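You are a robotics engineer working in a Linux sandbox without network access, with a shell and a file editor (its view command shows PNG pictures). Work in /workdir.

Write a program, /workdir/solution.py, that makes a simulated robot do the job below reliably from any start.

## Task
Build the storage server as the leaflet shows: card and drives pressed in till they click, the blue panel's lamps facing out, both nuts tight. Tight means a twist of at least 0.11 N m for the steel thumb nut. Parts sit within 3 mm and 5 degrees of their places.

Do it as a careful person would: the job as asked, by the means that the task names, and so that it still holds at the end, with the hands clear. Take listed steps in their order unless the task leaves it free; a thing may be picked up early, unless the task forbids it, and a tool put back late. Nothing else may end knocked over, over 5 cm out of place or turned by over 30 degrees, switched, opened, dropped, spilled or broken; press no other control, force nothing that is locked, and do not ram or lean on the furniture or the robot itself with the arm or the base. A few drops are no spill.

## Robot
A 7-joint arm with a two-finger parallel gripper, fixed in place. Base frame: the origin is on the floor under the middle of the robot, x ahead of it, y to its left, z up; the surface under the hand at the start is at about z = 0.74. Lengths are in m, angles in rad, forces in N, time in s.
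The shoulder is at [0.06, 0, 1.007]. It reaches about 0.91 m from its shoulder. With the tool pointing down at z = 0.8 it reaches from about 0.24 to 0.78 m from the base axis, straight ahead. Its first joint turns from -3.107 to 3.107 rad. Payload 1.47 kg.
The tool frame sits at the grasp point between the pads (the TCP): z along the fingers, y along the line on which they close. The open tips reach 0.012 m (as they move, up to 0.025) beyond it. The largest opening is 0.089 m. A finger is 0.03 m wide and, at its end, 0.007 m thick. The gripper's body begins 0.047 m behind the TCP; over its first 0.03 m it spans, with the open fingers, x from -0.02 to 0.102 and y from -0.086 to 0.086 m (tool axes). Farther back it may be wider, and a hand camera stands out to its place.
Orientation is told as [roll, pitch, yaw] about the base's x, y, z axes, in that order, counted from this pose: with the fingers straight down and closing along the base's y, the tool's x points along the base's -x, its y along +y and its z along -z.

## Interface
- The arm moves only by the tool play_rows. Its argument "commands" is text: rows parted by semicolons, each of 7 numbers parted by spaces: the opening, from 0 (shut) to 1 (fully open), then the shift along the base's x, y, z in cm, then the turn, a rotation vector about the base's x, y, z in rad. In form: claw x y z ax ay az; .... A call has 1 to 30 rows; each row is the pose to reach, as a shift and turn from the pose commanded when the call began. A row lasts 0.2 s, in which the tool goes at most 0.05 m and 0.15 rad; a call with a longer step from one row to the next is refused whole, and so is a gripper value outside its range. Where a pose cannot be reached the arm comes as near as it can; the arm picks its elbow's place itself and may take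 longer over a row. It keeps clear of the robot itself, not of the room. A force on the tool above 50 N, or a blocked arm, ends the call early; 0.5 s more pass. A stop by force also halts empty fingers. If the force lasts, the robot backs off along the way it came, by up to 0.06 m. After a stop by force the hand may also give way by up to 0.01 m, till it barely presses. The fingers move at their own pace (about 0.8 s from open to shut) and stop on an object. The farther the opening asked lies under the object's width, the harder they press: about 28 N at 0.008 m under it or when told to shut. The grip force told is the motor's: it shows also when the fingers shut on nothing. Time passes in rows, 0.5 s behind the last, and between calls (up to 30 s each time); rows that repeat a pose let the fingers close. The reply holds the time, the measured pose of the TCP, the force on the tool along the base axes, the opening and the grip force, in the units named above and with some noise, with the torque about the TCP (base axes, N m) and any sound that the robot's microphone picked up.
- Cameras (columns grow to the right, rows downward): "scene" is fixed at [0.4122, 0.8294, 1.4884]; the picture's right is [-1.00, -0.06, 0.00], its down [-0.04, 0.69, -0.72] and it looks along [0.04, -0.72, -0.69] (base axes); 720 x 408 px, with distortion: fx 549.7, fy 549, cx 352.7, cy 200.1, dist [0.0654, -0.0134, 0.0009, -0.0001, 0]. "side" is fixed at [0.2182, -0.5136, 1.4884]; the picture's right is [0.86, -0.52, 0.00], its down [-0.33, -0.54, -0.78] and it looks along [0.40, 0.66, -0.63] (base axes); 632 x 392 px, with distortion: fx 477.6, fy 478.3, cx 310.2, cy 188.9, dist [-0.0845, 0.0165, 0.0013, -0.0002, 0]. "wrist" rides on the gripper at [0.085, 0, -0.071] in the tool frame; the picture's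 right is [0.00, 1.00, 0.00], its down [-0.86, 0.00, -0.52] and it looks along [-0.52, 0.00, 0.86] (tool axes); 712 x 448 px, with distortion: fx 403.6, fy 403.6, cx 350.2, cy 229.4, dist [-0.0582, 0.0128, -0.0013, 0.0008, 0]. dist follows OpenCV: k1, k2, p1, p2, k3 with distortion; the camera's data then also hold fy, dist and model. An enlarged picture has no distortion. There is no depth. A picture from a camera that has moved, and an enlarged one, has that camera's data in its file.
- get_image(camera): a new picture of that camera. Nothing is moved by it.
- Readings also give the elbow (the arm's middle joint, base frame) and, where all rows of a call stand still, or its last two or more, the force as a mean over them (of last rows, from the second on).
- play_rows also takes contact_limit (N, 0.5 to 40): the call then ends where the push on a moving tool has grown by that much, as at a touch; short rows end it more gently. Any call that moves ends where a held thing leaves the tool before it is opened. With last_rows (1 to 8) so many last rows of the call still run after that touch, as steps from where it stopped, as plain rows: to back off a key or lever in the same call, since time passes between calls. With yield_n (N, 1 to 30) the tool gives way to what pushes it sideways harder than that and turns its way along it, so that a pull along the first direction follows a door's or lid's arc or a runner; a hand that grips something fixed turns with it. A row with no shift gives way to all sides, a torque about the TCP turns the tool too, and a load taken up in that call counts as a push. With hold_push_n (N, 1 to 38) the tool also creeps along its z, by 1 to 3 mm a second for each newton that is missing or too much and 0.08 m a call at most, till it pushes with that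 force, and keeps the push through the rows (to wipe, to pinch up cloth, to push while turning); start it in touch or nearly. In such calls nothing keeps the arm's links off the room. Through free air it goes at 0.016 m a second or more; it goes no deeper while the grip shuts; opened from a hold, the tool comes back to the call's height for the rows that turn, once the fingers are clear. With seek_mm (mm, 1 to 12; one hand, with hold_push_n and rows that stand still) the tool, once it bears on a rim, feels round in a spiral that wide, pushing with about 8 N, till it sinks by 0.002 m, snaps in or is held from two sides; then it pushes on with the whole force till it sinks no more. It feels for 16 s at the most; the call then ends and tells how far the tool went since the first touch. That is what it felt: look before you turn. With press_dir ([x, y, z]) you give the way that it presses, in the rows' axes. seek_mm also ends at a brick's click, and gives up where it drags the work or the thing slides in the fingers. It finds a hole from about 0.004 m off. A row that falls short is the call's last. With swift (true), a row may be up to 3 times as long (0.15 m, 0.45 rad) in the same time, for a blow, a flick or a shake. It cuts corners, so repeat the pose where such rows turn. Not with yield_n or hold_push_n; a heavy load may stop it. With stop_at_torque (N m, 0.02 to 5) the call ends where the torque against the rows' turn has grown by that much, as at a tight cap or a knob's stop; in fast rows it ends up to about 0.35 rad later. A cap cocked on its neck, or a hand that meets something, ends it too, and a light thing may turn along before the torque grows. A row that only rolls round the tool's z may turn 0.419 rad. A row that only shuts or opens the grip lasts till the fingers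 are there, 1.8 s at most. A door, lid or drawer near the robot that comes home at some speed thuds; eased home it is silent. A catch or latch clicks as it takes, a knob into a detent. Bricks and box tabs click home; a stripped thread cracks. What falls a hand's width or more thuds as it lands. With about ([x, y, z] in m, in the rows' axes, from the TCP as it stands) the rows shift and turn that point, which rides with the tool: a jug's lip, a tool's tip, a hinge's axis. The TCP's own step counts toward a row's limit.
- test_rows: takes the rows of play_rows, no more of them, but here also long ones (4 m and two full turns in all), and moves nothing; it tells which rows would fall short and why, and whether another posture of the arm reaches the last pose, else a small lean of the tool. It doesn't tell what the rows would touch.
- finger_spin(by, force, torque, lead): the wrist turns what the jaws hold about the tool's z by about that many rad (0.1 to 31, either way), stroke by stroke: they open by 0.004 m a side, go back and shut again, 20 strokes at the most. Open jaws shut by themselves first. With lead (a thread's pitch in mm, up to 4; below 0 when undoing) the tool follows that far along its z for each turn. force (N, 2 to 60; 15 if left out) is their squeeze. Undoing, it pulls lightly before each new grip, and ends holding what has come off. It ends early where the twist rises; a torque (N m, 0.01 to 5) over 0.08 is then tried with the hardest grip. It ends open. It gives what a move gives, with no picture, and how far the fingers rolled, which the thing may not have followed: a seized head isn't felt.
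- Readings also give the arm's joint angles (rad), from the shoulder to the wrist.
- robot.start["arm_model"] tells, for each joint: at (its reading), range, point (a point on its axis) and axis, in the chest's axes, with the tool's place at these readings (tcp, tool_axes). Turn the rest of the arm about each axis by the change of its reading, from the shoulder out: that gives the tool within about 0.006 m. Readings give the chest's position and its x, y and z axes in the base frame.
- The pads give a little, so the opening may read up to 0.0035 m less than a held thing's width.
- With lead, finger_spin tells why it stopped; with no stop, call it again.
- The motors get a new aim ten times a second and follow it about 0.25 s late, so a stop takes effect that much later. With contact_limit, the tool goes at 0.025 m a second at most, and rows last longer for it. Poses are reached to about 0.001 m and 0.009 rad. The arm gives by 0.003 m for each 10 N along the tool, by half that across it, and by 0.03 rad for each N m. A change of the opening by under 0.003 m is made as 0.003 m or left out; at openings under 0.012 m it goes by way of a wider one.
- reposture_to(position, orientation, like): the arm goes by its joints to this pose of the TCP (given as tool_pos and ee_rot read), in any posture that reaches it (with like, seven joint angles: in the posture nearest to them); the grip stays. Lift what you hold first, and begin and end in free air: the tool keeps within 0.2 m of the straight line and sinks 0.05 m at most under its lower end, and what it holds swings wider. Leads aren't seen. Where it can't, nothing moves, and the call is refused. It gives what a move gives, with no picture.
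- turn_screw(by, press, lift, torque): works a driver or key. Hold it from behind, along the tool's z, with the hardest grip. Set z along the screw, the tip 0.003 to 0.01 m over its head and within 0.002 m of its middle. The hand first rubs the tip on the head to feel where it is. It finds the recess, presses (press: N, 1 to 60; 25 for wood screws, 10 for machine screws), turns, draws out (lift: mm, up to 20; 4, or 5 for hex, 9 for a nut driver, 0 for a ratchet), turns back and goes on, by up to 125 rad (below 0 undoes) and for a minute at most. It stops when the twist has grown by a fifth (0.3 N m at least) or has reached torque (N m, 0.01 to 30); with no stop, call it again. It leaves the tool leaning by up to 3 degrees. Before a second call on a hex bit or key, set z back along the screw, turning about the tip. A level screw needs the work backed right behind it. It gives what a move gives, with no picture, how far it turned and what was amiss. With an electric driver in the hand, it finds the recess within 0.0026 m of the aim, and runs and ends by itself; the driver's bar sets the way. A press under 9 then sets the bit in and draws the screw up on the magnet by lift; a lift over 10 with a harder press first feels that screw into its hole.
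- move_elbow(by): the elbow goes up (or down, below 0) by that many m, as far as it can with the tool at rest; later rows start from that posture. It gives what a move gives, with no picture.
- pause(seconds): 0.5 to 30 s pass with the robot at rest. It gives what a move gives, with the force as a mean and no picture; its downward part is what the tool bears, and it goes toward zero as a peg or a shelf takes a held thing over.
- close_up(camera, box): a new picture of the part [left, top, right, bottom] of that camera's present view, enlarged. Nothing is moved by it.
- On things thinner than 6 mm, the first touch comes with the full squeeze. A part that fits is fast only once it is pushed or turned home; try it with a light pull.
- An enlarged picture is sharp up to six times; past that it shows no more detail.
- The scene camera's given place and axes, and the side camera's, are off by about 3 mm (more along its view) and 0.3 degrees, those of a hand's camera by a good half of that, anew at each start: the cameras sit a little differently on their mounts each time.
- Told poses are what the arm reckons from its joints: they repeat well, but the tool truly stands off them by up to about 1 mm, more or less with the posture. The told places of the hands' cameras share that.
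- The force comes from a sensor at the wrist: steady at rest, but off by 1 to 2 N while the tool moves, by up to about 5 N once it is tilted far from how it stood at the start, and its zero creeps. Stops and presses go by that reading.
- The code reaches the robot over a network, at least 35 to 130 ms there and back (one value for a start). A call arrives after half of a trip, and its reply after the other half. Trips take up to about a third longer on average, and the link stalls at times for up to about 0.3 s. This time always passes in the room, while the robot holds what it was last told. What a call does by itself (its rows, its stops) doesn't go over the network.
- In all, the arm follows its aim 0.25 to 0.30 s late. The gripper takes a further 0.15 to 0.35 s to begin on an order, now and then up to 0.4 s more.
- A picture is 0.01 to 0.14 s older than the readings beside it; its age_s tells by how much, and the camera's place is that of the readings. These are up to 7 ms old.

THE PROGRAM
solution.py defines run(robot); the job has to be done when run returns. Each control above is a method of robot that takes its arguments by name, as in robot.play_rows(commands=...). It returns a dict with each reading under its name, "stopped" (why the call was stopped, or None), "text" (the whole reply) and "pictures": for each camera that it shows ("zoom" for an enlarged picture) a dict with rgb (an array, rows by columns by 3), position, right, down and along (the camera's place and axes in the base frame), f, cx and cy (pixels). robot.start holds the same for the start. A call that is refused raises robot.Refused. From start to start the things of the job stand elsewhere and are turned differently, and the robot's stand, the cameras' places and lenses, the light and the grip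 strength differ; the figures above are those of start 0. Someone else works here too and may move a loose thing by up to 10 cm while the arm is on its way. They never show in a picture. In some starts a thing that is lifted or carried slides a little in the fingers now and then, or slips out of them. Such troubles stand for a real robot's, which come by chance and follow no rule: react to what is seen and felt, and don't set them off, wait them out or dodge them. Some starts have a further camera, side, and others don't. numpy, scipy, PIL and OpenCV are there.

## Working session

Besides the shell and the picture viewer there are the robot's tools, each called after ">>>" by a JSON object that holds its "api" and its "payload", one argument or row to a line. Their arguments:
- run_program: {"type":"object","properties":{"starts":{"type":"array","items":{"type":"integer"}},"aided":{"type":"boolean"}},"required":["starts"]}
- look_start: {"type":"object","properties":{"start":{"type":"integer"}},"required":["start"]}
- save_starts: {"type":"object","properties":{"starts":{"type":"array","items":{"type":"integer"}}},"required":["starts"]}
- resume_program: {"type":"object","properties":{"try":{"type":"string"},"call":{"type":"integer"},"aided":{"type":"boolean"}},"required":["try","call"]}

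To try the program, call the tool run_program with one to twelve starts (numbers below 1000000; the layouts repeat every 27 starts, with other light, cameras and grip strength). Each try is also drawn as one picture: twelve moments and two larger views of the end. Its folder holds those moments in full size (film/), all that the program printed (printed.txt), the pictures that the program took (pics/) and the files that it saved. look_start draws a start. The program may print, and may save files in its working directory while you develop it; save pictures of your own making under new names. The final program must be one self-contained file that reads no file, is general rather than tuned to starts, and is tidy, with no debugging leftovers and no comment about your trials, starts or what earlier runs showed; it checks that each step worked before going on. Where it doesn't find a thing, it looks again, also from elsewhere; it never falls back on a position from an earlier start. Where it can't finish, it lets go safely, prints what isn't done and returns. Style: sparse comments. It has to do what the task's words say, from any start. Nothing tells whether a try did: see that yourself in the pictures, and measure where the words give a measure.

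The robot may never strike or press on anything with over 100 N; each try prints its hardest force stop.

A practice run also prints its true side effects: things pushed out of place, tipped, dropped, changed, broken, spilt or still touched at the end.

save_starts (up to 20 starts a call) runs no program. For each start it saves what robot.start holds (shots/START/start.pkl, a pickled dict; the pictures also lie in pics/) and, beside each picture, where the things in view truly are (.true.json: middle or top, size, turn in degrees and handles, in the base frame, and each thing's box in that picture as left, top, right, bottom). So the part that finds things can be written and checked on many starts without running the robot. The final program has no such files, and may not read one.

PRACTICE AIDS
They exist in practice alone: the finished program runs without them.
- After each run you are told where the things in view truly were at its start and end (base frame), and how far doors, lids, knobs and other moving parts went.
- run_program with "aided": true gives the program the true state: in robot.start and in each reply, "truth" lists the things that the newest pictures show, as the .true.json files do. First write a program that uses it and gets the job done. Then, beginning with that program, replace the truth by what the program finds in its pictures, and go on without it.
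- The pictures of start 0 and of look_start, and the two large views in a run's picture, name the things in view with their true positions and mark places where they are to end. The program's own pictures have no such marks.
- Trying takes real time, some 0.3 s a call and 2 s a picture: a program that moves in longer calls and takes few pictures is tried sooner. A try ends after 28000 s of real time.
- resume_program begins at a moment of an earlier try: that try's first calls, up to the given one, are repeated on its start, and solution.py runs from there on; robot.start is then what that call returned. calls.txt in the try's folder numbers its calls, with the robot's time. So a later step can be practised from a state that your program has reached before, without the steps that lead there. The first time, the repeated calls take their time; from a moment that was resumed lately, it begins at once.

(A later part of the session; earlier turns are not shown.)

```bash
                    error = inv(T) @ arm.at
                    return grip @ twist([error[0, 3], 0, error[2, 3], 0, rotvec(error)[1], 0])
                arm.grip(min(89, width + 14))
            print('missed the', thing.kind)
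            arm.line(backed(arm.aim, depth + 5))
        raise Trouble('the %s cannot be gripped' % thing.kind)

    def pick(self, thing, choose):
        self.grip = self.take_hold(thing, choose)
        if thing.holder:
            thing.attach(None, thing.T)
        else:
            self.roots.remove(thing)
        self.held = thing
        self.arm.line(raised(self.arm.aim, 22), step=8)
        self.check_hold()

    def let_go(self, kind):
        arm, (width, depth) = self.arm, GRIPS[kind]
        self.held = None
        arm.grip(max(width + 5.5, 12.5))
        arm.line(backed(arm.aim, depth + 4), step=12)

    def park(self, thing, keep_off):
        """Sets a loose thing down on a free spot, where it is easy to take from above."""
        arm, others = self.arm, self.things(thing)
        opening = GRIPS[thing.kind][0] + 14

        def choose():
            if thing.kind == 'nut':
                return nut_grips(thing, others)[0][1]
            return min((upright(thing.kind, yaw=yaw) for yaw in (0, np.pi)), key=lambda g: awkwardness(thing.T @ g, opening, others))

        spots = self.floorplan.spots(thing, [t for t in self.roots if t is not thing], keep_off)
        if not spots:
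            raise Trouble('there is no room for the %s' % thing.kind)
        self.pick(thing, choose)
        options = []
        for rank, spot in enumerate(spots[:400:5]):
            for yaw in rad(np.arange(0, 360, 45 if thing.kind == 'nut' else 180)):
                T = spot @ pose(yaw=yaw)
                options.append((awkwardness(T @ self.grip, opening, others) + rank / 10, T))
            if min(cost for cost, _ in options) < 4 + rank / 10:
                break
        spot = min(options, key=lambda option: option[0])[1]
        DEBUG('park', thing.kind, spot[:2, 3].round())
        self.move(raised(spot @ self.grip, 25))
        arm.line(raised(spot @ self.grip, -3), step=4, contact_limit=3)
        self.check_hold()
        self.let_go(thing.kind)
        thing.T = spot
        self.roots.append(thing)

    # sliding the holders into reach

    def fingertips(self, holder):
        """The highest points, in the holder's axes, at which the fingertips will have to stand upright."""
        if holder is not self.frame:
            return [apply(t.local, (0, 0, t.shape.size[2] + 3)) for t in holder.parts]
        return [apply(s.at(s.mouth + HOVER), (s.off_centre, 0, SHAPES[s.kind].size[2] - GRIPS[s.kind][1]))
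                for s in SLOTS[len(holder.parts):]]

    def plan_shifts(self):
        """For each holder: its slide, the loose things in the way, and the spots that it slides over."""
        plans, keep_off = {}, False
        for holder in sorted(self.holders(), key=lambda t: t is self.frame):
            tips = self.fingertips(holder)
            if tips:
                fixed = [t for t in self.holders() if t is not holder]
                shift, blockers = self.floorplan.shift(holder, tips, fixed, self.loose(), keep_off)
                plans[holder] = shift, blockers, self.floorplan.cover(holder, 4, shift)
                keep_off = keep_off | plans[holder][2]
        return plans, keep_off

    def in_reach(self, holder, margin=4):
        return all(slack(pose(*(p + 25 * UP)) @ DOWN) > margin for p in apply(holder.T, np.reshape(self.fingertips(holder), (-1, 3))))

    def bring_into_reach(self, holder):
        for _ in range(8):
            if self.in_reach(holder):
                return
            p = holder.T[:3, 3]
            view = self.overhead(radius(p) - 130, bearing(p), 430)
            for thing in self.loose():
                if view.shows(view.project(thing.T[:3, 3])) and norm(thing.T[:2, 3] - p[:2]) < 260:
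                    if not self.sight(thing, (0, 0, 0), view):
                        self.find_again(thing)
            plans, keep_off = self.plan_shifts()
            shift, blockers, _ = plans[holder]
            for thing in blockers:
                self.park(thing, keep_off)
            self.slide(holder, holder.T[:3, 3] + shift)
        raise Trouble('the %s stays out of reach' % holder.kind)

    def slide(self, holder, goal):
        """Slides a holder over the bench, by its drive bays, its lid's handle or the nearest part in it."""
        arm = self.arm
        if holder.parts:
            handles = [t for t in holder.parts if t.kind in ('drive', 'lid') or 'panel' in t.kind]
            if holder is self.frame:
                handles = [t for t in handles if t.kind == 'lid'] or handles
            if not handles:
                raise Trouble('the %s cannot be slid' % holder.kind)
            handle = min(handles, key=lambda t: radius(t.T[:3, 3]))
            width, depth = GRIPS[handle.kind][0], 20 if handle.kind == 'lid' else 28
            grips = [upright(handle.kind, yaw=yaw, depth=depth) for yaw in (0, np.pi)]
        else:
            handle, width, depth = holder, 76.9, 21
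            grips = [pose(0, -6, 52.4 - depth + fingertip(width), yaw) @ DOWN for yaw in (0, np.pi)]
        others = self.things(handle)
        self.take_hold(handle, lambda: min(grips, key=lambda g: awkwardness(handle.T @ g, width + 12, others)), width, depth)
        start, shift = arm.at, (goal - holder.T[:3, 3]) * (1, 1, 0)
        if norm(shift) < 190:
            arm.line(pose(*shift * (1 + (4 if holder is self.frame else 1) / norm(shift))) @ arm.aim, step=4, contact_limit=28 if holder is self.frame else 12)
            DEBUG('slid', holder.kind, shift.round(), (arm.at - start)[:3, 3].round(1), arm.force)
            arm.relax()
        holder.T = pose(*(arm.at - start)[:2, 3]) @ holder.T
        arm.grip(min(89, width + 12))
        arm.line(raised(arm.aim, depth + 4), step=12)

    def slide_back(self, holder):
        """Leaves a holder that was pulled far near its old place again."""
        away = (holder.T[:3, 3] - self.origins[holder]) * (1, 1, 0)
        if 44 < norm(away) < 190:
            self.slide(holder, self.origins[holder] + away * 40 / norm(away))

    # fitting the parts

    def next_part(self, slot):
        stock = [t for t in self.things() if t.kind == slot.kind and t.holder is not self.frame]
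        if not stock:
            stock = [Thing(slot.kind, self.frame.T)]
            self.find_again(stock[0])
            self.roots.append(stock[0])
        return (max if slot.kind == 'side panel' else min)(stock, key=lambda t: radius(t.T[:3, 3]))

    def fetch(self, part, slot):
        """Picks the part up; afterwards its own axes are those of the slot."""
        if part.kind == 'nut':
            for _ in range(3):
                if abs(nut_grips(part, self.things(part))[0][1][2, 2]) > 0.999:
                    break
                self.park(part, False)
            self.pick(part, lambda: nut_grips(part, self.things(part), (0,))[0][1])
            there = self.frame.T @ slot.at(slot.mouth)
            self.grip = pose(yaw=bearing(there[:3, 3]) + np.pi - yaw_of(there @ self.grip)) @ self.grip
            return
        width, chosen = GRIPS[part.kind][0], []

        def choose():
            others, options = self.things(part), []
            for flip, yaw in itertools.product((0, np.pi) if part.kind in EITHER_WAY else (0,), (0, np.pi)):
                grip = upright(part.kind, slot.off_centre, yaw)
                cost = awkwardness(part.T @ pose(yaw=flip) @ grip, width + 14, others)
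                cost += awkwardness(self.frame.T @ slot.at(slot.seat) @ grip, width + 6, others)
                options.append((cost, flip, pose(yaw=flip) @ grip))
            chosen[:] = min(options, key=lambda option: option[0])
            DEBUG(' costs', [round(o[0]) for o in options])
            return chosen[2]

        self.pick(part, choose)
        self.grip = pose(yaw=-chosen[1]) @ self.grip

    def hover(self, slot):
        """Brings the held part over its slot, and measures the frame from there."""
        arm, frame, low = self.arm, self.frame, slot.mouth + HOVER + 5 * (slot.kind == 'nut')
        for _ in range(4):
            T = frame.T @ slot.at(max(low, 150 if low < 120 else 139)) @ self.grip
            self.move(leaned(T, apply(T, inv(self.grip)[:3, 3]), 3))
            if slot.kind == 'lid':
                return
            if not self.sight(frame, (slot.x, slot.y, slot.mouth)):
                self.find_again(frame)
                continue
            if low < 120:
                arm.line(frame.T @ slot.at(150) @ self.grip)
                arm.line(frame.T @ slot.at(low) @ self.grip, step=5, rest=1, contact_limit=6)
                self.check_hold()
                self.sight(frame, (slot.x, slot.y, slot.mouth))
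            return
        raise Trouble('the frame cannot be made out')

    def height(self):
        """Of the held part's underside, if it hasn't slid in the fingers."""
        return (self.arm.at @ inv(self.grip))[2, 3] - self.bench

    def lower(self, slot, nudge):
        """Lowers the held part into its slot; False if it sticks at the mouth."""
        arm, frame = self.arm, self.frame
        size, depth = SHAPES[slot.kind].size, GRIPS[slot.kind][1]
        ends = apply(inv(self.grip), [(-size[0], 0, 0), (size[0], 0, 0)])
        tool = lambda z: frame.T @ slot.at(z) @ pose(*nudge) @ self.grip
        arm.settle(tool(slot.mouth + 11), ends)
        DEBUG('  settled', (apply(arm.at, ends) - apply(tool(slot.mouth + 11), ends)).round(1).tolist(), np.round(arm.reply['joint angles'], 2)[[2, 6]], round(slack(arm.at)))
        end = max(slot.seat - 3, slot.lowest - size[2] + depth)
        arm.line(tool(slot.mouth - 3), step=2.5, contact_limit=4) and arm.line(tool(end), step=5, contact_limit=6)
        self.check_hold()
        DEBUG('  lowered', slot.kind, round(self.height(), 1), 'seat', slot.seat, 'end', end, arm.force)
        if slot.kind == 'card':
            return arm.press(22) or self.height() < slot.seat + 1.5
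        if slot.kind == 'nut':
            return self.height() < slot.mouth + 9
        return self.height() < max(slot.mouth - 4, end + 1)

    def seat(self, slot):
        """Lets go of the part, feels how high it stands and presses it home."""
        arm, grip = self.arm, self.grip
        self.let_go(slot.kind)
        top = self.bench + slot.seat + SHAPES[slot.kind].size[2]
        T = self.frame.T @ slot.at(slot.seat) @ pose(y=4 * (slot.kind == 'card')) @ grip
        proud = self.touch(T, top) - top
        DEBUG('  proud', round(proud, 1))
        if slot.kind == 'drive':
            clicked = arm.press(38)
            proud = arm.at[2, 3] - fingertip(0) - top
            DEBUG('  proud', round(proud, 1), clicked)
            proud = 0 if clicked else max(proud, 2)
        elif proud > 1.2:
            arm.press(14)
            proud = arm.at[2, 3] - fingertip(0) - top
            DEBUG('  proud', round(proud, 1))
        arm.line(raised(arm.aim, 15))
        return abs(proud) < 1.8

    def tighten(self, slot):
        arm, start = self.arm, self.arm.at[2, 3]
        self.held, tight = None, False
        for _ in range(7):
            arm.read(self.robot.finger_spin(by=25, lead=0.8, torque=0.18))
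            DEBUG('  spin', round(start - arm.at[2, 3], 1), arm.text.split('\n')[-3:])
            tight = 'rose to the torque' in arm.text
            if tight or 'hold nothing' in arm.text:
                break
        arm.aim, arm.opening = arm.at, max(arm.width, 26)
        arm.line(raised(arm.aim, 20), step=10)
        top = self.bench + slot.seat + SHAPES['nut'].size[2]
        proud = self.touch(arm.aim, top) - top
        DEBUG('  proud', round(proud, 1))
        arm.line(raised(arm.aim, 20))
        return tight and abs(proud) < 1.8

    def install(self, slot):
        part = self.next_part(slot)
        if part.holder:
            if part.kind == 'card' or len(part.holder.parts) == 1:
                self.slide_back(part.holder)
            self.bring_into_reach(part.holder)
        self.fetch(part, slot)
        self.hover(slot)
        for nudge in ((0, 0), (0, 0), (0, 1.2), (0, -1.2), (1.3, 0), (-1.3, 0), (1.3, 1.2), (-1.3, -1.2), (1.3, -1.2), (-1.3, 1.2)):
            if self.lower(slot, nudge):
                break
            print('the', slot.kind, 'sticks; trying again')
            self.arm.line(self.frame.T @ slot.at(slot.mouth + HOVER) @ self.grip, step=10, rest=1)
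            if slot.kind != 'lid':
                self.sight(self.frame, (slot.x, slot.y, slot.mouth))
        else:
            raise Trouble('the %s does not go into its place' % slot.kind)
        seated = self.tighten(slot) if slot.kind == 'nut' else self.seat(slot)
        part.attach(self.frame, slot.at(slot.seat))
        if not seated:
            raise Trouble('the %s is not fully home' % slot.kind)

    def build(self):
        self.straighten(always=True)
        self.survey()
        self.calibrate()
        self.bring_into_reach(self.frame)
        for slot in SLOTS:
            DEBUG('==', slot.kind, self.arm.reply['clock'])
            self.install(slot)
        self.slide_back(self.frame)

    def withdraw(self):
        arm = self.arm
        if self.held:
            arm.line(raised(arm.aim, -200), step=5, contact_limit=4)
            self.let_go(self.held.kind)
        p = polar(450, bearing(arm.aim[:3, 3]), self.bench + 330)
        self.move(pose(*p, bearing(p) + np.pi) @ DOWN)


def run(robot):
    builder = Builder(robot)
    try:
        builder.build()
        print('the server is built')
    except (Trouble, robot.Refused) as trouble:
        done = len(builder.frame.parts) if builder.frame else 0
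        print('stopped:', trouble, '- not done:', ', '.join(slot.kind for slot in SLOTS[done:]) or 'the last step')
    builder.withdraw()
    DEBUG_END(builder)
E
python3 - <<'E'
s=open('/workdir/s/a_geom.py').read()
s=s.replace("import itertools\n","import itertools\nfrom typing import NamedTuple\n")
s=s.replace("""    pass
""","""    pass


class Dropped(Trouble):
    def __init__(self, thing):
        super().__init__('the %s slipped out of the fingers' % thing.kind)
        self.thing = thing
""",1)
open('/workdir/s/a_geom.py','w').write(s)
E
cat > z_debug.py <<'E'
def DEBUG(*a): print(*a)
def DEBUG_TEXT(arm):
    L=[l[:110] for l in arm.text.split('\n') if l.split(':')[0] not in ('mean force','clock','tool_pos','ee_rot','force','moment','width','grasp_force','joint angles','elbow','chest position','chest axes',"joints allow a turn about the tool's z of") and 'changed by as much' not in l and l.strip()]
    if L: print('   !!',arm.reply['clock'],L,arm.at[:3,3].round(),'w',arm.width)
def DEBUG_END(b):
    if b.frame:
        p=b.frame.T[:3,3]; b.overhead(radius(p)-150,bearing(p),400)
    print('END',len(b.frame.parts) if b.frame else 0,b.arm.reply['clock'])
E
cat > mk.py <<'E'
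import sys,re
src=''.join(open('/workdir/s/%s.py'%n).read() for n in ('a_geom','b_arm','c_shapes','d_vision','e_search','f_plan','g_build'))
if 'final' in sys.argv: src=''.join(l for l in src.splitlines(True) if not l.lstrip().startswith('DEBUG'))
else: src+='\n'+open('/workdir/s/z_debug.py').read()+''.join(open('/workdir/s/%s.py'%n).read() for n in sys.argv[1:])
compile(src,'solution.py','exec'); open('/workdir/solution.py','w').write(src); print(len(src.splitlines()),'lines')
E
python3 mk.py
cat > t3.py <<'E'
from off import *
import time
G=lib('a_geom','b_arm','c_shapes','d_vision','e_search','f_plan','g_build','z_debug'); globals().update({k:v for k,v in G.items() if k[0]!='_'}); ims=[]
for r in (sys.argv[1:] or SETS):
    V=[View(raw(f),89) for f in files(r)]; tr=truth(r); print('---',r)
    W=[make(k,pose(*tr[n][0],740,tr[n][1]+(np.pi/2 if k=='lid' else 0))) for k,n in (('drive rack','A'),('panel rack','B'),('frame','frame'),('lid','lid'),('comb','comb'))]+[make('nut',pose(*p,740)) for p in tr['nuts']]
    b=Builder.__new__(Builder); b.roots=W; b.frame=W[2]; b.bench=740; t=time.time()
    m=calibrate(V[5:],b.frame,b.things(),np.zeros(6)); b.level(b.frame,(0,0,60))
    fp=b.floorplan=Floorplan(V[:5],b.things(),b.frame.T[:3,3]*(.85,.85,1),740)
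    plans,keep=b.plan_shifts()
    im=np.full(fp.foreign.shape+(3,),255,np.uint8); im[fp.unseen]=200; im[fp.foreign]=90; im[keep]=(255,220,180)
    for w in W: im[fp.cover(w,0)]=(150,100,255) if 'rack' in w.kind else (0,120,0)
    for h,(sh,bl,_) in plans.items():
        for x in bl:
            sp=fp.spots(x,[q for q in W if q is not x],keep); im[fp.cover(x,0)]=(0,0,255)
            if not sp: print('NO SPOT',x.kind); continue
            x.T=sp[0]; im[fp.cover(x,0)]=(0,200,255)
    ims.append(im[::-1]); print('t',round(time.time()-t,1))
mont(ims,5,'m1.png',0.85,[r[4:] for r in (sys.argv[1:] or SETS)])
E
python3 t3.py
```

```text
1343 lines
--- 015_start27
calibrate [-0.6  0.  -0.   0.5 -0.4  0.3  0.6  1.5  0.6 -0.2  1.4  0.8] 0.41
shift drive rack [(121, array([-80.,  -9.,   0.]), 0)]
shift panel rack [(12, array([-10.,   6.,   0.]), 0)]
shift frame [(88, array([-48.,   1.,   0.]), 0)]
t 3.7
--- 015_start37
calibrate [-0.8 -0.2 -0.  -0.4  1.7 10.   0.6  0.4 -2.5 -0.6  1.1  0.6] 0.42
shift drive rack [(133, array([ 1., 93.,  0.]), 0)]
shift panel rack [(70, array([ 8., 29.,  0.]), 1)]
t 3.5
--- 016_start28
calibrate [  2.1  -0.6  -0.   -2.2   1.1 -12.1   1.    1.5  -1.8  -0.1   0.   -0.1] 0.38
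shift drive rack [(124, array([-77., -35.,   0.]), 0)]
shift frame [(64, array([-23.,   7.,   0.]), 1)]
t 3.1
--- 016_start29
calibrate [-2.4 -1.5 -0.   0.3  1.2  7.9 -0.9  0.1 -1.8  0.7 -0.8 -0.4] 0.35
shift drive rack [(109, array([-68., -10.,   0.]), 0)]
shift panel rack [(12, array([-12.,   0.,   0.]), 0)]
t 2.2
--- 016_start30
calibrate [ 1.1  1.2 -0.  -0.8 -1.8 -5.9 -1.1  1.2  1.   0.8 -1.  -0.5] 0.33
shift drive rack [(15, array([-14.,  -4.,   0.]), 0)]
shift panel rack [(152, array([-67.,  25.,   0.]), 1)]
shift frame [(18, array([-17.,   5.,   0.]), 0)]
t 3.0
--- 016_start34
calibrate [ 0.3 -0.  -0.   0.4 -0.2  4.2  0.   1.6  1.7 -1.2  0.3  0.2] 0.49
shift drive rack [(128, array([-47.,  -8.,   0.]), 1)]
shift panel rack [(155, array([-71.,  23.,   0.]), 1)]
shift frame [(18, array([-18.,   0.,   0.]), 0)]
t 3.7
--- 016_start38
calibrate [-0.5 -0.8 -0.  -2.8 -0.2 10.8 -0.2  0.4 -2.1 -0.8 -0.8 -0.5] 0.34
shift drive rack [(24, array([-23.,  -8.,   0.]), 0)]
shift panel rack [(18, array([-16.,   8.,   0.]), 0)]
t 2.4
--- 016_start39
calibrate [ 1.2  0.3 -0.   1.2 -0.9 -4.1 -1.6  0.6  1.6  0.  -1.1 -0.5] 0.3
shift drive rack [(42, array([-42.,  -1.,   0.]), 0)]
shift panel rack [(106, array([-58.,  32.,   0.]), 0)]
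shift frame [(213, array([-93.,   0.,   0.]), 2)]
t 3.3
--- 016_start41
calibrate [-1.6 -0.1  0.  -0.7  1.2 -4.9 -0.3 -0.4  1.6  1.   1.6  1. ] 0.33
shift drive rack [(124, array([-82., -16.,   0.]), 0)]
shift frame [(36, array([-36.,   0.,   0.]), 0)]
t 3.5
--- 016_start42
calibrate [ 0.6  0.1  0.  -1.2 -0.9  7.9  2.6 -0.7 -0.2 -1.   1.9  0.9] 0.25
shift drive rack [(130, array([-86., -27.,   0.]), 0)]
t 3.1
--- 016_start44
calibrate [-0.4 -1.2  0.  -0.7  0.1 -5.3 -1.  -0.8  0.4  1.1  0.8  0.6] 0.34
shift drive rack [(82, array([-34., -25.,   0.]), 1)]
shift frame [(45, array([-41., -18.,   0.]), 0)]
t 2.6
--- 016_start47
calibrate [-0.2 -0.9 -0.  -1.1 -0.9  8.2  0.   0.2 -1.   0.9  0.8  0.5] 0.46
shift drive rack [(173, array([-17.,  91.,   0.]), 1)]
shift panel rack [(30, array([ 8., 29.,  0.]), 0)]
shift frame [(6, array([4., 5., 0.]), 0)]
t 3.1
--- 016_start48
calibrate [ 0.5 -0.2 -0.  -0.9  0.8  0.6  1.   1.3 -1.2 -0.9  1.5  0.8] 0.49
shift drive rack [(33, array([-32.,  -7.,   0.]), 0)]
shift panel rack [(146, array([-62.,  23.,   0.]), 1)]
shift frame [(143, array([-63.,   3.,   0.]), 1)]
t 3.9
--- 016_start53
calibrate [-0.5 -1.7 -0.  -1.4  0.8 -0.5  0.8  0.4 -5.4 -0.5  1.4  0.8] 0.27
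shift drive rack [(130, array([-1., 90.,  0.]), 0)]
shift panel rack [(18, array([ 8., 16.,  0.]), 0)]
shift frame [(94, array([ 3., 54.,  0.]), 0)]
t 2.7
```

View /workdir/s/m1.png

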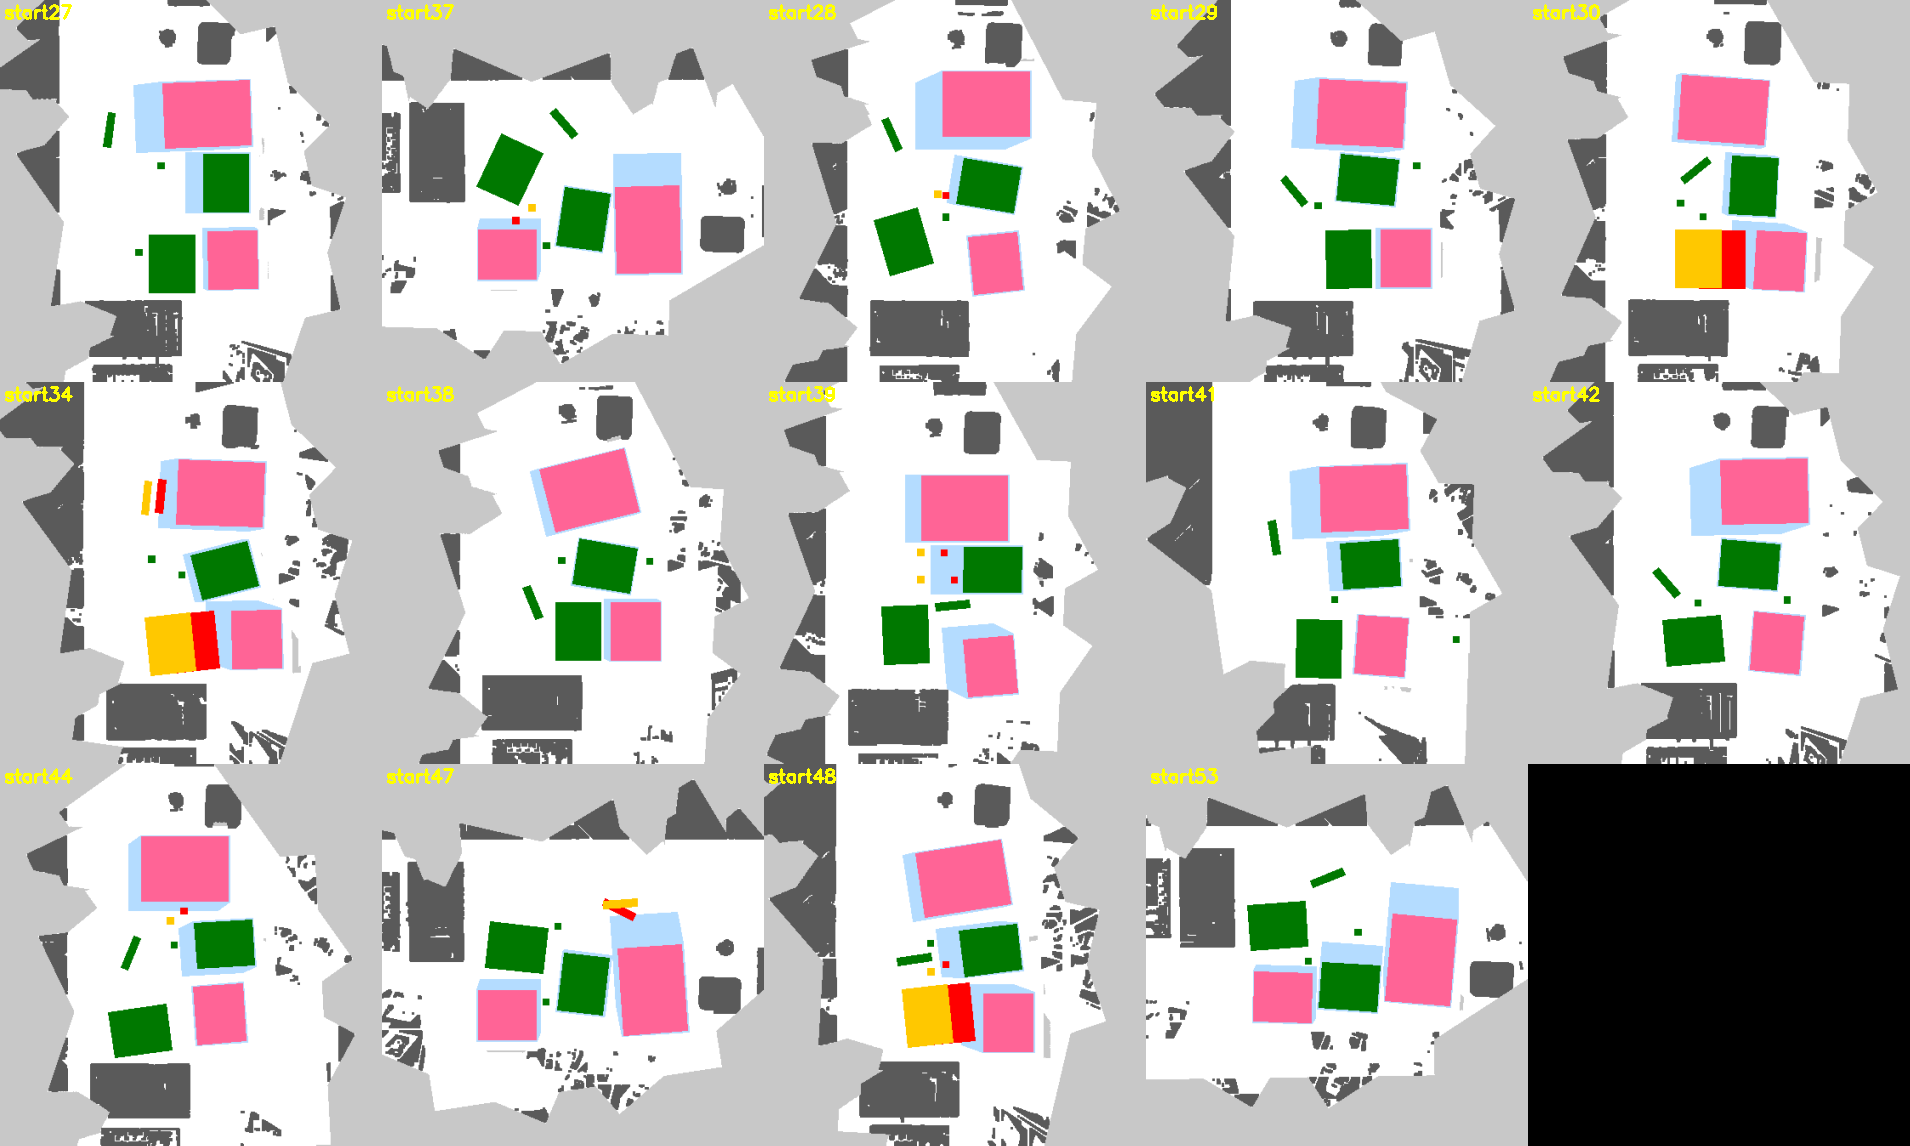

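>>> {"api": "run_program", "payload": {
  "starts": [27]
}}

```text
start 27: the program ran to its end; ended at 1191 s after 513 calls; force stops 0; side effects: none; picture: runs/017_start27/film.png
truly, at the start (base frame, m): server frame middle [0.692, 0.154, 0.807], turned 0.0 degrees; server fan middle [0.722, 0.406, 0.788], turned -88.0 degrees; dust screen middle [0.725, 0.312, 0.796], turned -88.0 degrees; drive comb middle [0.348, 0.31, 0.748], turned -98.0 degrees; front panel middle [0.655, -0.074, 0.803], turned -89.0 degrees; vented panel middle [0.692, -0.074, 0.803], turned -89.0 degrees; side panel middle [0.729, -0.073, 0.803], turned -89.0 degrees; side panel middle [0.766, -0.073, 0.803], turned -89.0 degrees; server lid middle [0.533, -0.084, 0.754], turned 0.0 degrees; hard drive middle [0.621, 0.422, 0.798], turned -88.0 degrees; hard drive middle [0.623, 0.378, 0.798], turned -88.0 degrees; hard drive middle [0.624, 0.334, 0.798], turned -88.0 degrees; hard drive middle [0.626, 0.29, 0.798], turned -88.0 degrees; controller card middle [0.53, 0.353, 0.777], turned -88.0 degrees; steel thumb nut middle [0.435, -0.051, 0.747], turned 114.0 degrees; steel thumb nut middle [0.5, 0.205, 0.747], turned -40.0 degrees
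truly, at the end (base frame, m): server frame middle [0.648, 0.146, 0.807], turned 0.0 degrees; server fan middle [0.648, 0.193, 0.792], turned 0.0 degrees; dust screen middle [0.648, 0.212, 0.8], turned 0.0 degrees; drive comb middle [0.648, 0.14, 0.854], turned 180.0 degrees; front panel middle [0.648, 0.068, 0.807], turned 0.0 degrees; vented panel middle [0.648, 0.224, 0.807], turned 0.0 degrees; side panel middle [0.708, 0.146, 0.807], turned 90.0 degrees; side panel middle [0.588, 0.147, 0.807], turned -90.0 degrees; server lid middle [0.648, 0.146, 0.878], turned 0.0 degrees; hard drive middle [0.684, 0.14, 0.806], turned 0.0 degrees; hard drive middle [0.66, 0.14, 0.806], turned 0.0 degrees; hard drive middle [0.636, 0.14, 0.806], turned 0.0 degrees; hard drive middle [0.612, 0.14, 0.806], turned 0.0 degrees; controller card middle [0.648, 0.083, 0.784], turned 0.0 degrees; steel thumb nut middle [0.588, 0.068, 0.874], turned -167.0 degrees; steel thumb nut middle [0.708, 0.224, 0.874], turned -116.0 degrees
2.] [ 0.  -0.2  0.5] slack 16 [-0.39  1.36]
  sight frame 0.5 [0.3 0.9 0.3] [ 2. -1. -0.]
  settled [[0.1, 0.0, 1.0], [0.2, 0.0, 0.4]] [-0.42  1.81] 114
  lowered side panel 12.0 seat 12 end 9 [-1.2 -1.   3.8]
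  proud 0.2
== side panel 708.5
 costs [10, 10, 10, 10]
  sight panel rack 0.48 [-0.5 -0.1 -0.5] [-0.  0. -2.]
 grip side panel 2.8 22.8 [0.1 0.1 0.1] [ 2.  3. -2.] [ 0.2 -0.4  0.2] slack 48 [ 0.04 -1.71]
  sight frame 0.5 [-0.1 -0.2 -0. ] [ 2. -2. -1.]
  settled [[1.0, 0.8, 0.5], [0.5, 0.8, 0.6]] [-0.38  1.73] 10
  lowered side panel 12.1 seat 12 end 9 [-1.4 -2.9  3.2]
  proud 0.4
== lid 756.5
 costs [2, 2, 2, 2]
  sight lid 0.56 [-0.6  0.  -0. ] [ 0. -0. -1.]
 grip lid 13.6 24.2 [0.4 0.1 0.2] [-5. -0.  2.] [-0.5 -0.5  0.7] slack 241 [-0.46  1.18]
  settled [[-0.5, -0.2, 0.3], [-0.5, -0.2, -0.3]] [-0.4   1.69] 94
  lowered lid 123.9 seat 124.3 end 121.3 [ 1.5 -0.4  2.6]
  proud 0.5
== nut 792.1
  sight nut 0.45 [-1.6 -0.9 -0. ] [-0.  0.  0.]
 grip nut 18.1 25.4 [-0.2  0.2  0.3] [5. 3. 2.] [ 0.  -0.2  0.3] slack 342 [-0.52  1.59]
  sight frame 0.48 [-0.   0.1  0. ] [0. 0. 2.]
  settled [[-0.1, 0.2, -0.2], [-0.1, 0.2, -0.2]] [-0.54 -0.12] 167
  lowered nut 131.8 seat 127.0 end 124.0 [ 0.6  0.4 -0.6]
  spin 2.4 ['chest axes: [[1.0, 0.0, 0.0], [0.0, 1.0, 0.0], [0.0, 0.0, 1.0]]', 'fingers rolled: 19.024', 'strokes: 7']
  spin 3.9 ['chest axes: [[1.0, 0.0, 0.0], [0.0, 1.0, 0.0], [0.0, 0.0, 1.0]]', 'fingers rolled: 15.359', 'strokes: 6']
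  spin 4.5 ['fingers rolled: 3.578', 'strokes: 4', 'stopped: the twist at the wrist rose to the torque asked for']
  proud 0.6
== nut 977.6
  sight nut 0.6 [-0.5 -0.8  0. ] [-0.  0. -0.]
 grip nut 16.8 25.1 [-0.2  0.3  0.4] [ 0.  0. -2.] [ 0.1 -0.1 -0.1] slack 236 [ 0.19 -0.78]
  sight frame 0.36 [-0.3 -0.7  0.2] [1. 1. 1.]
  settled [[0.2, -0.1, -0.5], [0.2, -0.2, -0.7]] [0.06 0.02] 16
  lowered nut 131.5 seat 127.0 end 124.0 [3.9 0.9 0.5]
  spin 2.2 ['chest axes: [[1.0, 0.0, 0.0], [0.0, 1.0, 0.0], [0.0, 0.0, 1.0]]', 'fingers rolled: 18.675', 'strokes: 7']
  spin 4.9 ['chest axes: [[1.0, 0.0, 0.0], [0.0, 1.0, 0.0], [0.0, 0.0, 1.0]]', 'fingers rolled: 15.708', 'strokes: 6']
  spin 5.4 ['fingers rolled: 3.526', 'strokes: 4', 'stopped: the twist at the wrist rose to the torque asked for']
  proud 0.6
  sight frame 0.59 [-0.5  0.9 -0.3] [ 0.  2. -1.]
 grip lid 13.6 24.8 [-0.1 -0.6  0.5] [ 0.  2. -1.] [2.5 0.5 0.1] slack 98 [-0.22  1.74]
slid frame [5. 0. 0.] [3.2 0.  1.1] [-13.9  -1.6   6.3]
the server is built
END 15 1190.4
```

```bash
cd /workdir; head -95 runs/017_start27/printed.txt | cut -c1-170
```

```text
drive rack [0.55, 0.28, 0.25, 0.23]
panel rack [0.54, 0.23, 0.19, 0.17]
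lid [0.59, 0.14, 0.13, 0.12]
frame [0.47, 0.34, 0.22, 0.21]
comb [0.66, 0.24, 0.21, 0.1]
nuts [(0.77, array([437., -49.])), (0.63, array([500., 207.]))]
nuts [(0.63, array([500., 207.]))]
  sight frame 0.5 [-0.  -0.3 -0.3] [ 4.  0. -1.]
calibrate [-1.5 -1.3 -0.   0.   0.   1.   0.6  1.6  0.6 -0.6  1.5  0.8] 0.42
bench rise -1.0619573839890109
calibrate [-0.   0.  -0.   0.  -0.  -0.   0.6  1.1  1.5 -0.6  1.5  0.8] 0.42
  sight nut 0.6 [-0.6 -2.2 -0. ] [0. 0. 0.]
shift drive rack [(121, array([-79., -17.,   0.]), 0)]
shift panel rack [(12, array([-12.,   3.,   0.]), 0)]
shift frame [(45, array([-44.,  -7.,   0.]), 0)]
  sight frame 0.46 [-0.2 -0.5  0.1] [1. 1. 0.]
 grip frame 76.9 24.5 [-0.2 -0.1 -0.2] [ 0. -5.  2.] [ 0.1  0.2 -0.1] slack 72 [0.2  0.33]
slid frame [-44.  -6.   0.] [-46.1  -7.7  -0.6] [ 5.9 -0.1 -0.1]
== fan 105.1
  sight nut 0.58 [0.4 0.3 0. ] [-0. -0.  0.]
shift drive rack [(118, array([-75., -23.,   0.]), 0)]
shift panel rack [(12, array([-12.,   3.,   0.]), 0)]
  sight drive rack 0.42 [-1.8 -2.5 -0.4] [-0.  2. -5.]
 grip drive 9.2 24.5 [ 0.1 -0.1 -0.3] [-1. -7.  3.] [-0.1  0.   0.2] slack 80 [0.35 0.59]
slid drive rack [-73. -20.   0.] [-73.  -20.7   0.3] [3.  0.6 0. ]
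 costs [10, 7]
  sight drive rack 0.37 [2.5 0.3 0.2] [  2.   1. -19.]
 grip fan 14.8 25.0 [ 0.   0.1 -0.2] [ 0. -6.  2.] [ 0.8 -0.1  0.2] slack 12 [0.09 2.16]
  sight frame 0.49 [ 2.8  0.6 -0.1] [ 2. -0. -6.]
  sight frame 0.49 [-0.1 -0.3 -0.2] [2. 0. 1.]
  settled [[-0.0, -0.6, -0.4], [-0.0, -0.3, -0.2]] [0.32 0.44] 90
  lowered fan 11.6 seat 12 end 9 [-0.7 -0.3  4.2]
  proud 0.2
== screen 171.1
 costs [45, 42]
  sight drive rack 0.46 [0.2 0.2 0. ] [2. 1. 1.]
 grip screen 2.8 22.3 [ 0.4  0.  -0.1] [0. 0. 1.] [ 0.3  0.3 -0.2] slack 54 [0.06 2.04]
  sight frame 0.49 [-0.1  0.6 -0. ] [ 2. -1. -1.]
  sight frame 0.49 [ 0.4 -0.3 -0.1] [ 2. -0.  1.]
  settled [[-0.6, -1.0, 0.3], [-0.6, -0.9, -0.1]] [0.31 0.45] 75
  lowered screen 18.9 seat 12 end 19.0 [ 0.1  0.1 -0.2]
  proud 0.2
== card 216.3
  sight drive rack 0.42 [-0.3  0.2 -0.4] [-1.  1. -1.]
 grip drive 9.7 24.9 [ 0.2  0.3 -0.1] [ 2. -3.  4.] [ 0.1 -0.1  0.2] slack 152 [0.33 0.61]
slid drive rack [34. 11.  0.] [34.4 11.   0.2] [-3.  -0.9  0.7]
 costs [30, 11]
  sight drive rack 0.34 [-1.5  0.6  0.2] [-1.  0. 18.]
 grip card 1.5 20.8 [-0.9 -0.4  0. ] [-4.  7.  2.] [-0.2  0.1  0.2] slack 162 [0.17 2.29]
  sight frame 0.46 [-0.5  0.3  0.1] [ 1. -1. -1.]
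  sight frame 0.45 [-0.3 -0.2  0.2] [3. 0. 1.]
  settled [[0.2, -0.6, 0.4], [0.2, -0.3, 0.0]] [0.14 0.21] 122
  lowered card 18.3 seat 14.3 end 11.3 [ 1.2  0.  -2. ]
   press [-3.8 -0.6  6.5] [ 0.  0. -4.] [0.3 0.5 0. ] False
   press [-4.7 -0.5 11.8] [-0.5 -0.1 -8. ] [ 0.3  0.9 -0.1] False
   !! 273.0 ['heard: snap'] [647.  86. 825.] w 1.5
   press [-4.3  0.1 12. ] [ -1.   -0.1 -12. ] [ 0.5  0.5 -3.6] True
  proud 0.8
== drive 284.6
 costs [3, 0]
  sight drive rack 0.4 [-0.5 -0.6 -0.3] [  0.   2. -11.]
 grip drive 9.7 24.5 [-0.3 -0.2 -0.3] [-1.  4. -3.] [ 0.3 -0.1  0. ] slack 116 [0.22 0.56]
  sight frame 0.51 [0.2 0.5 0.5] [ 1.  2. -0.]
  sight frame 0.51 [ 0.3 -0.1  0.2] [ 1.  2. -0.]
  settled [[-0.1, -0.0, 0.1], [-0.1, -0.0, 0.5]] [ 0.34 -1.23] 130
  lowered drive 51.6 seat 15.8 end 12.8 [ 0.1 -0.1  0.5]
the drive sticks; trying again
  sight frame 0.5 [-0.3 -0.1 -0. ] [ 1.  2. -0.]
  settled [[0.5, -0.1, -0.2], [0.4, -0.1, -0.4]] [ 0.34 -1.22] 130
  lowered drive 17.1 seat 15.8 end 12.8 [ 0.2 -1.3  0.3]
  proud 1.6
   press [-0.2 -0.5  4.7] [ 0.  0. -4.] [1.7 0.1 0.2] False
   press [-2.4 -1.  10.7] [-0.  -0.1 -8. ] [2.2 0.2 0.1] False
   press [-4.7 -1.8 16.8] [ -0.3  -0.2 -12. ] [2.2 0.3 0. ] False
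   press [-5.6 -2.2 22.2] [ -0.9  -0.4 -16. ] [ 2.1  0.5 -0.1] False
   !! 336.8 ['heard: snap'] [613. 140. 880.] w 0.0
   press [-8.2 -3.1 27.4] [ -1.5  -0.7 -20. ] [ 1.4  0.2 -1.1] True
  proud 0.6 True
== drive 339.3
 costs [18, 16]
  sight drive rack 0.42 [-0.5  0.1 -0.1] [ 1. -0.  3.]
 grip drive 9.7 25.3 [ 0.1 -0.   0.2] [ 0. -4.  0.] [ 0.1 -0.1  0.4] slack 96 [0.16 0.6 ]
  sight frame 0.53 [-0.   0.2  0.2] [-1.  1.  1.]
  sight frame 0.51 [-0.1 -0.4 -0. ] [ 0.  1. -1.]
  settled [[0.3, 0.2, 0.9], [0.1, 0.2, 0.9]] [ 0.3  -1.23] 105
  lowered drive 52.0 seat 15.8 end 12.8 [-0.2  0.   0.6]
the drive sticks; trying again
  sight frame 0.51 [0.  0.  0.1] [0. 1. 0.]
  settled [[-0.1, -0.1, 0.7], [-0.3, -0.1, 0.7]] [ 0.3  -1.23] 106
  lowered drive 17.1 seat 15.8 end 12.8 [ 0.1 -1.2  0.5]
  proud 1.9
   press [-0.2 -0.2  4.8] [ 0.  0. -4.] [ 1.8  0.8 -0.2] False
   press [-2.2 -0.9 10.4] [-0. -0. -8.] [ 2.5  0.9 -0.3] False
   press [-4.7 -0.8 16.2] [ -0.3  -0.1 -12. ] [ 2.5  0.9 -0.4] False
   press [-5.5 -1.1 21.4] [ -0.9  -0.2 -16. ] [ 2.4  0.9 -0.5] False
```

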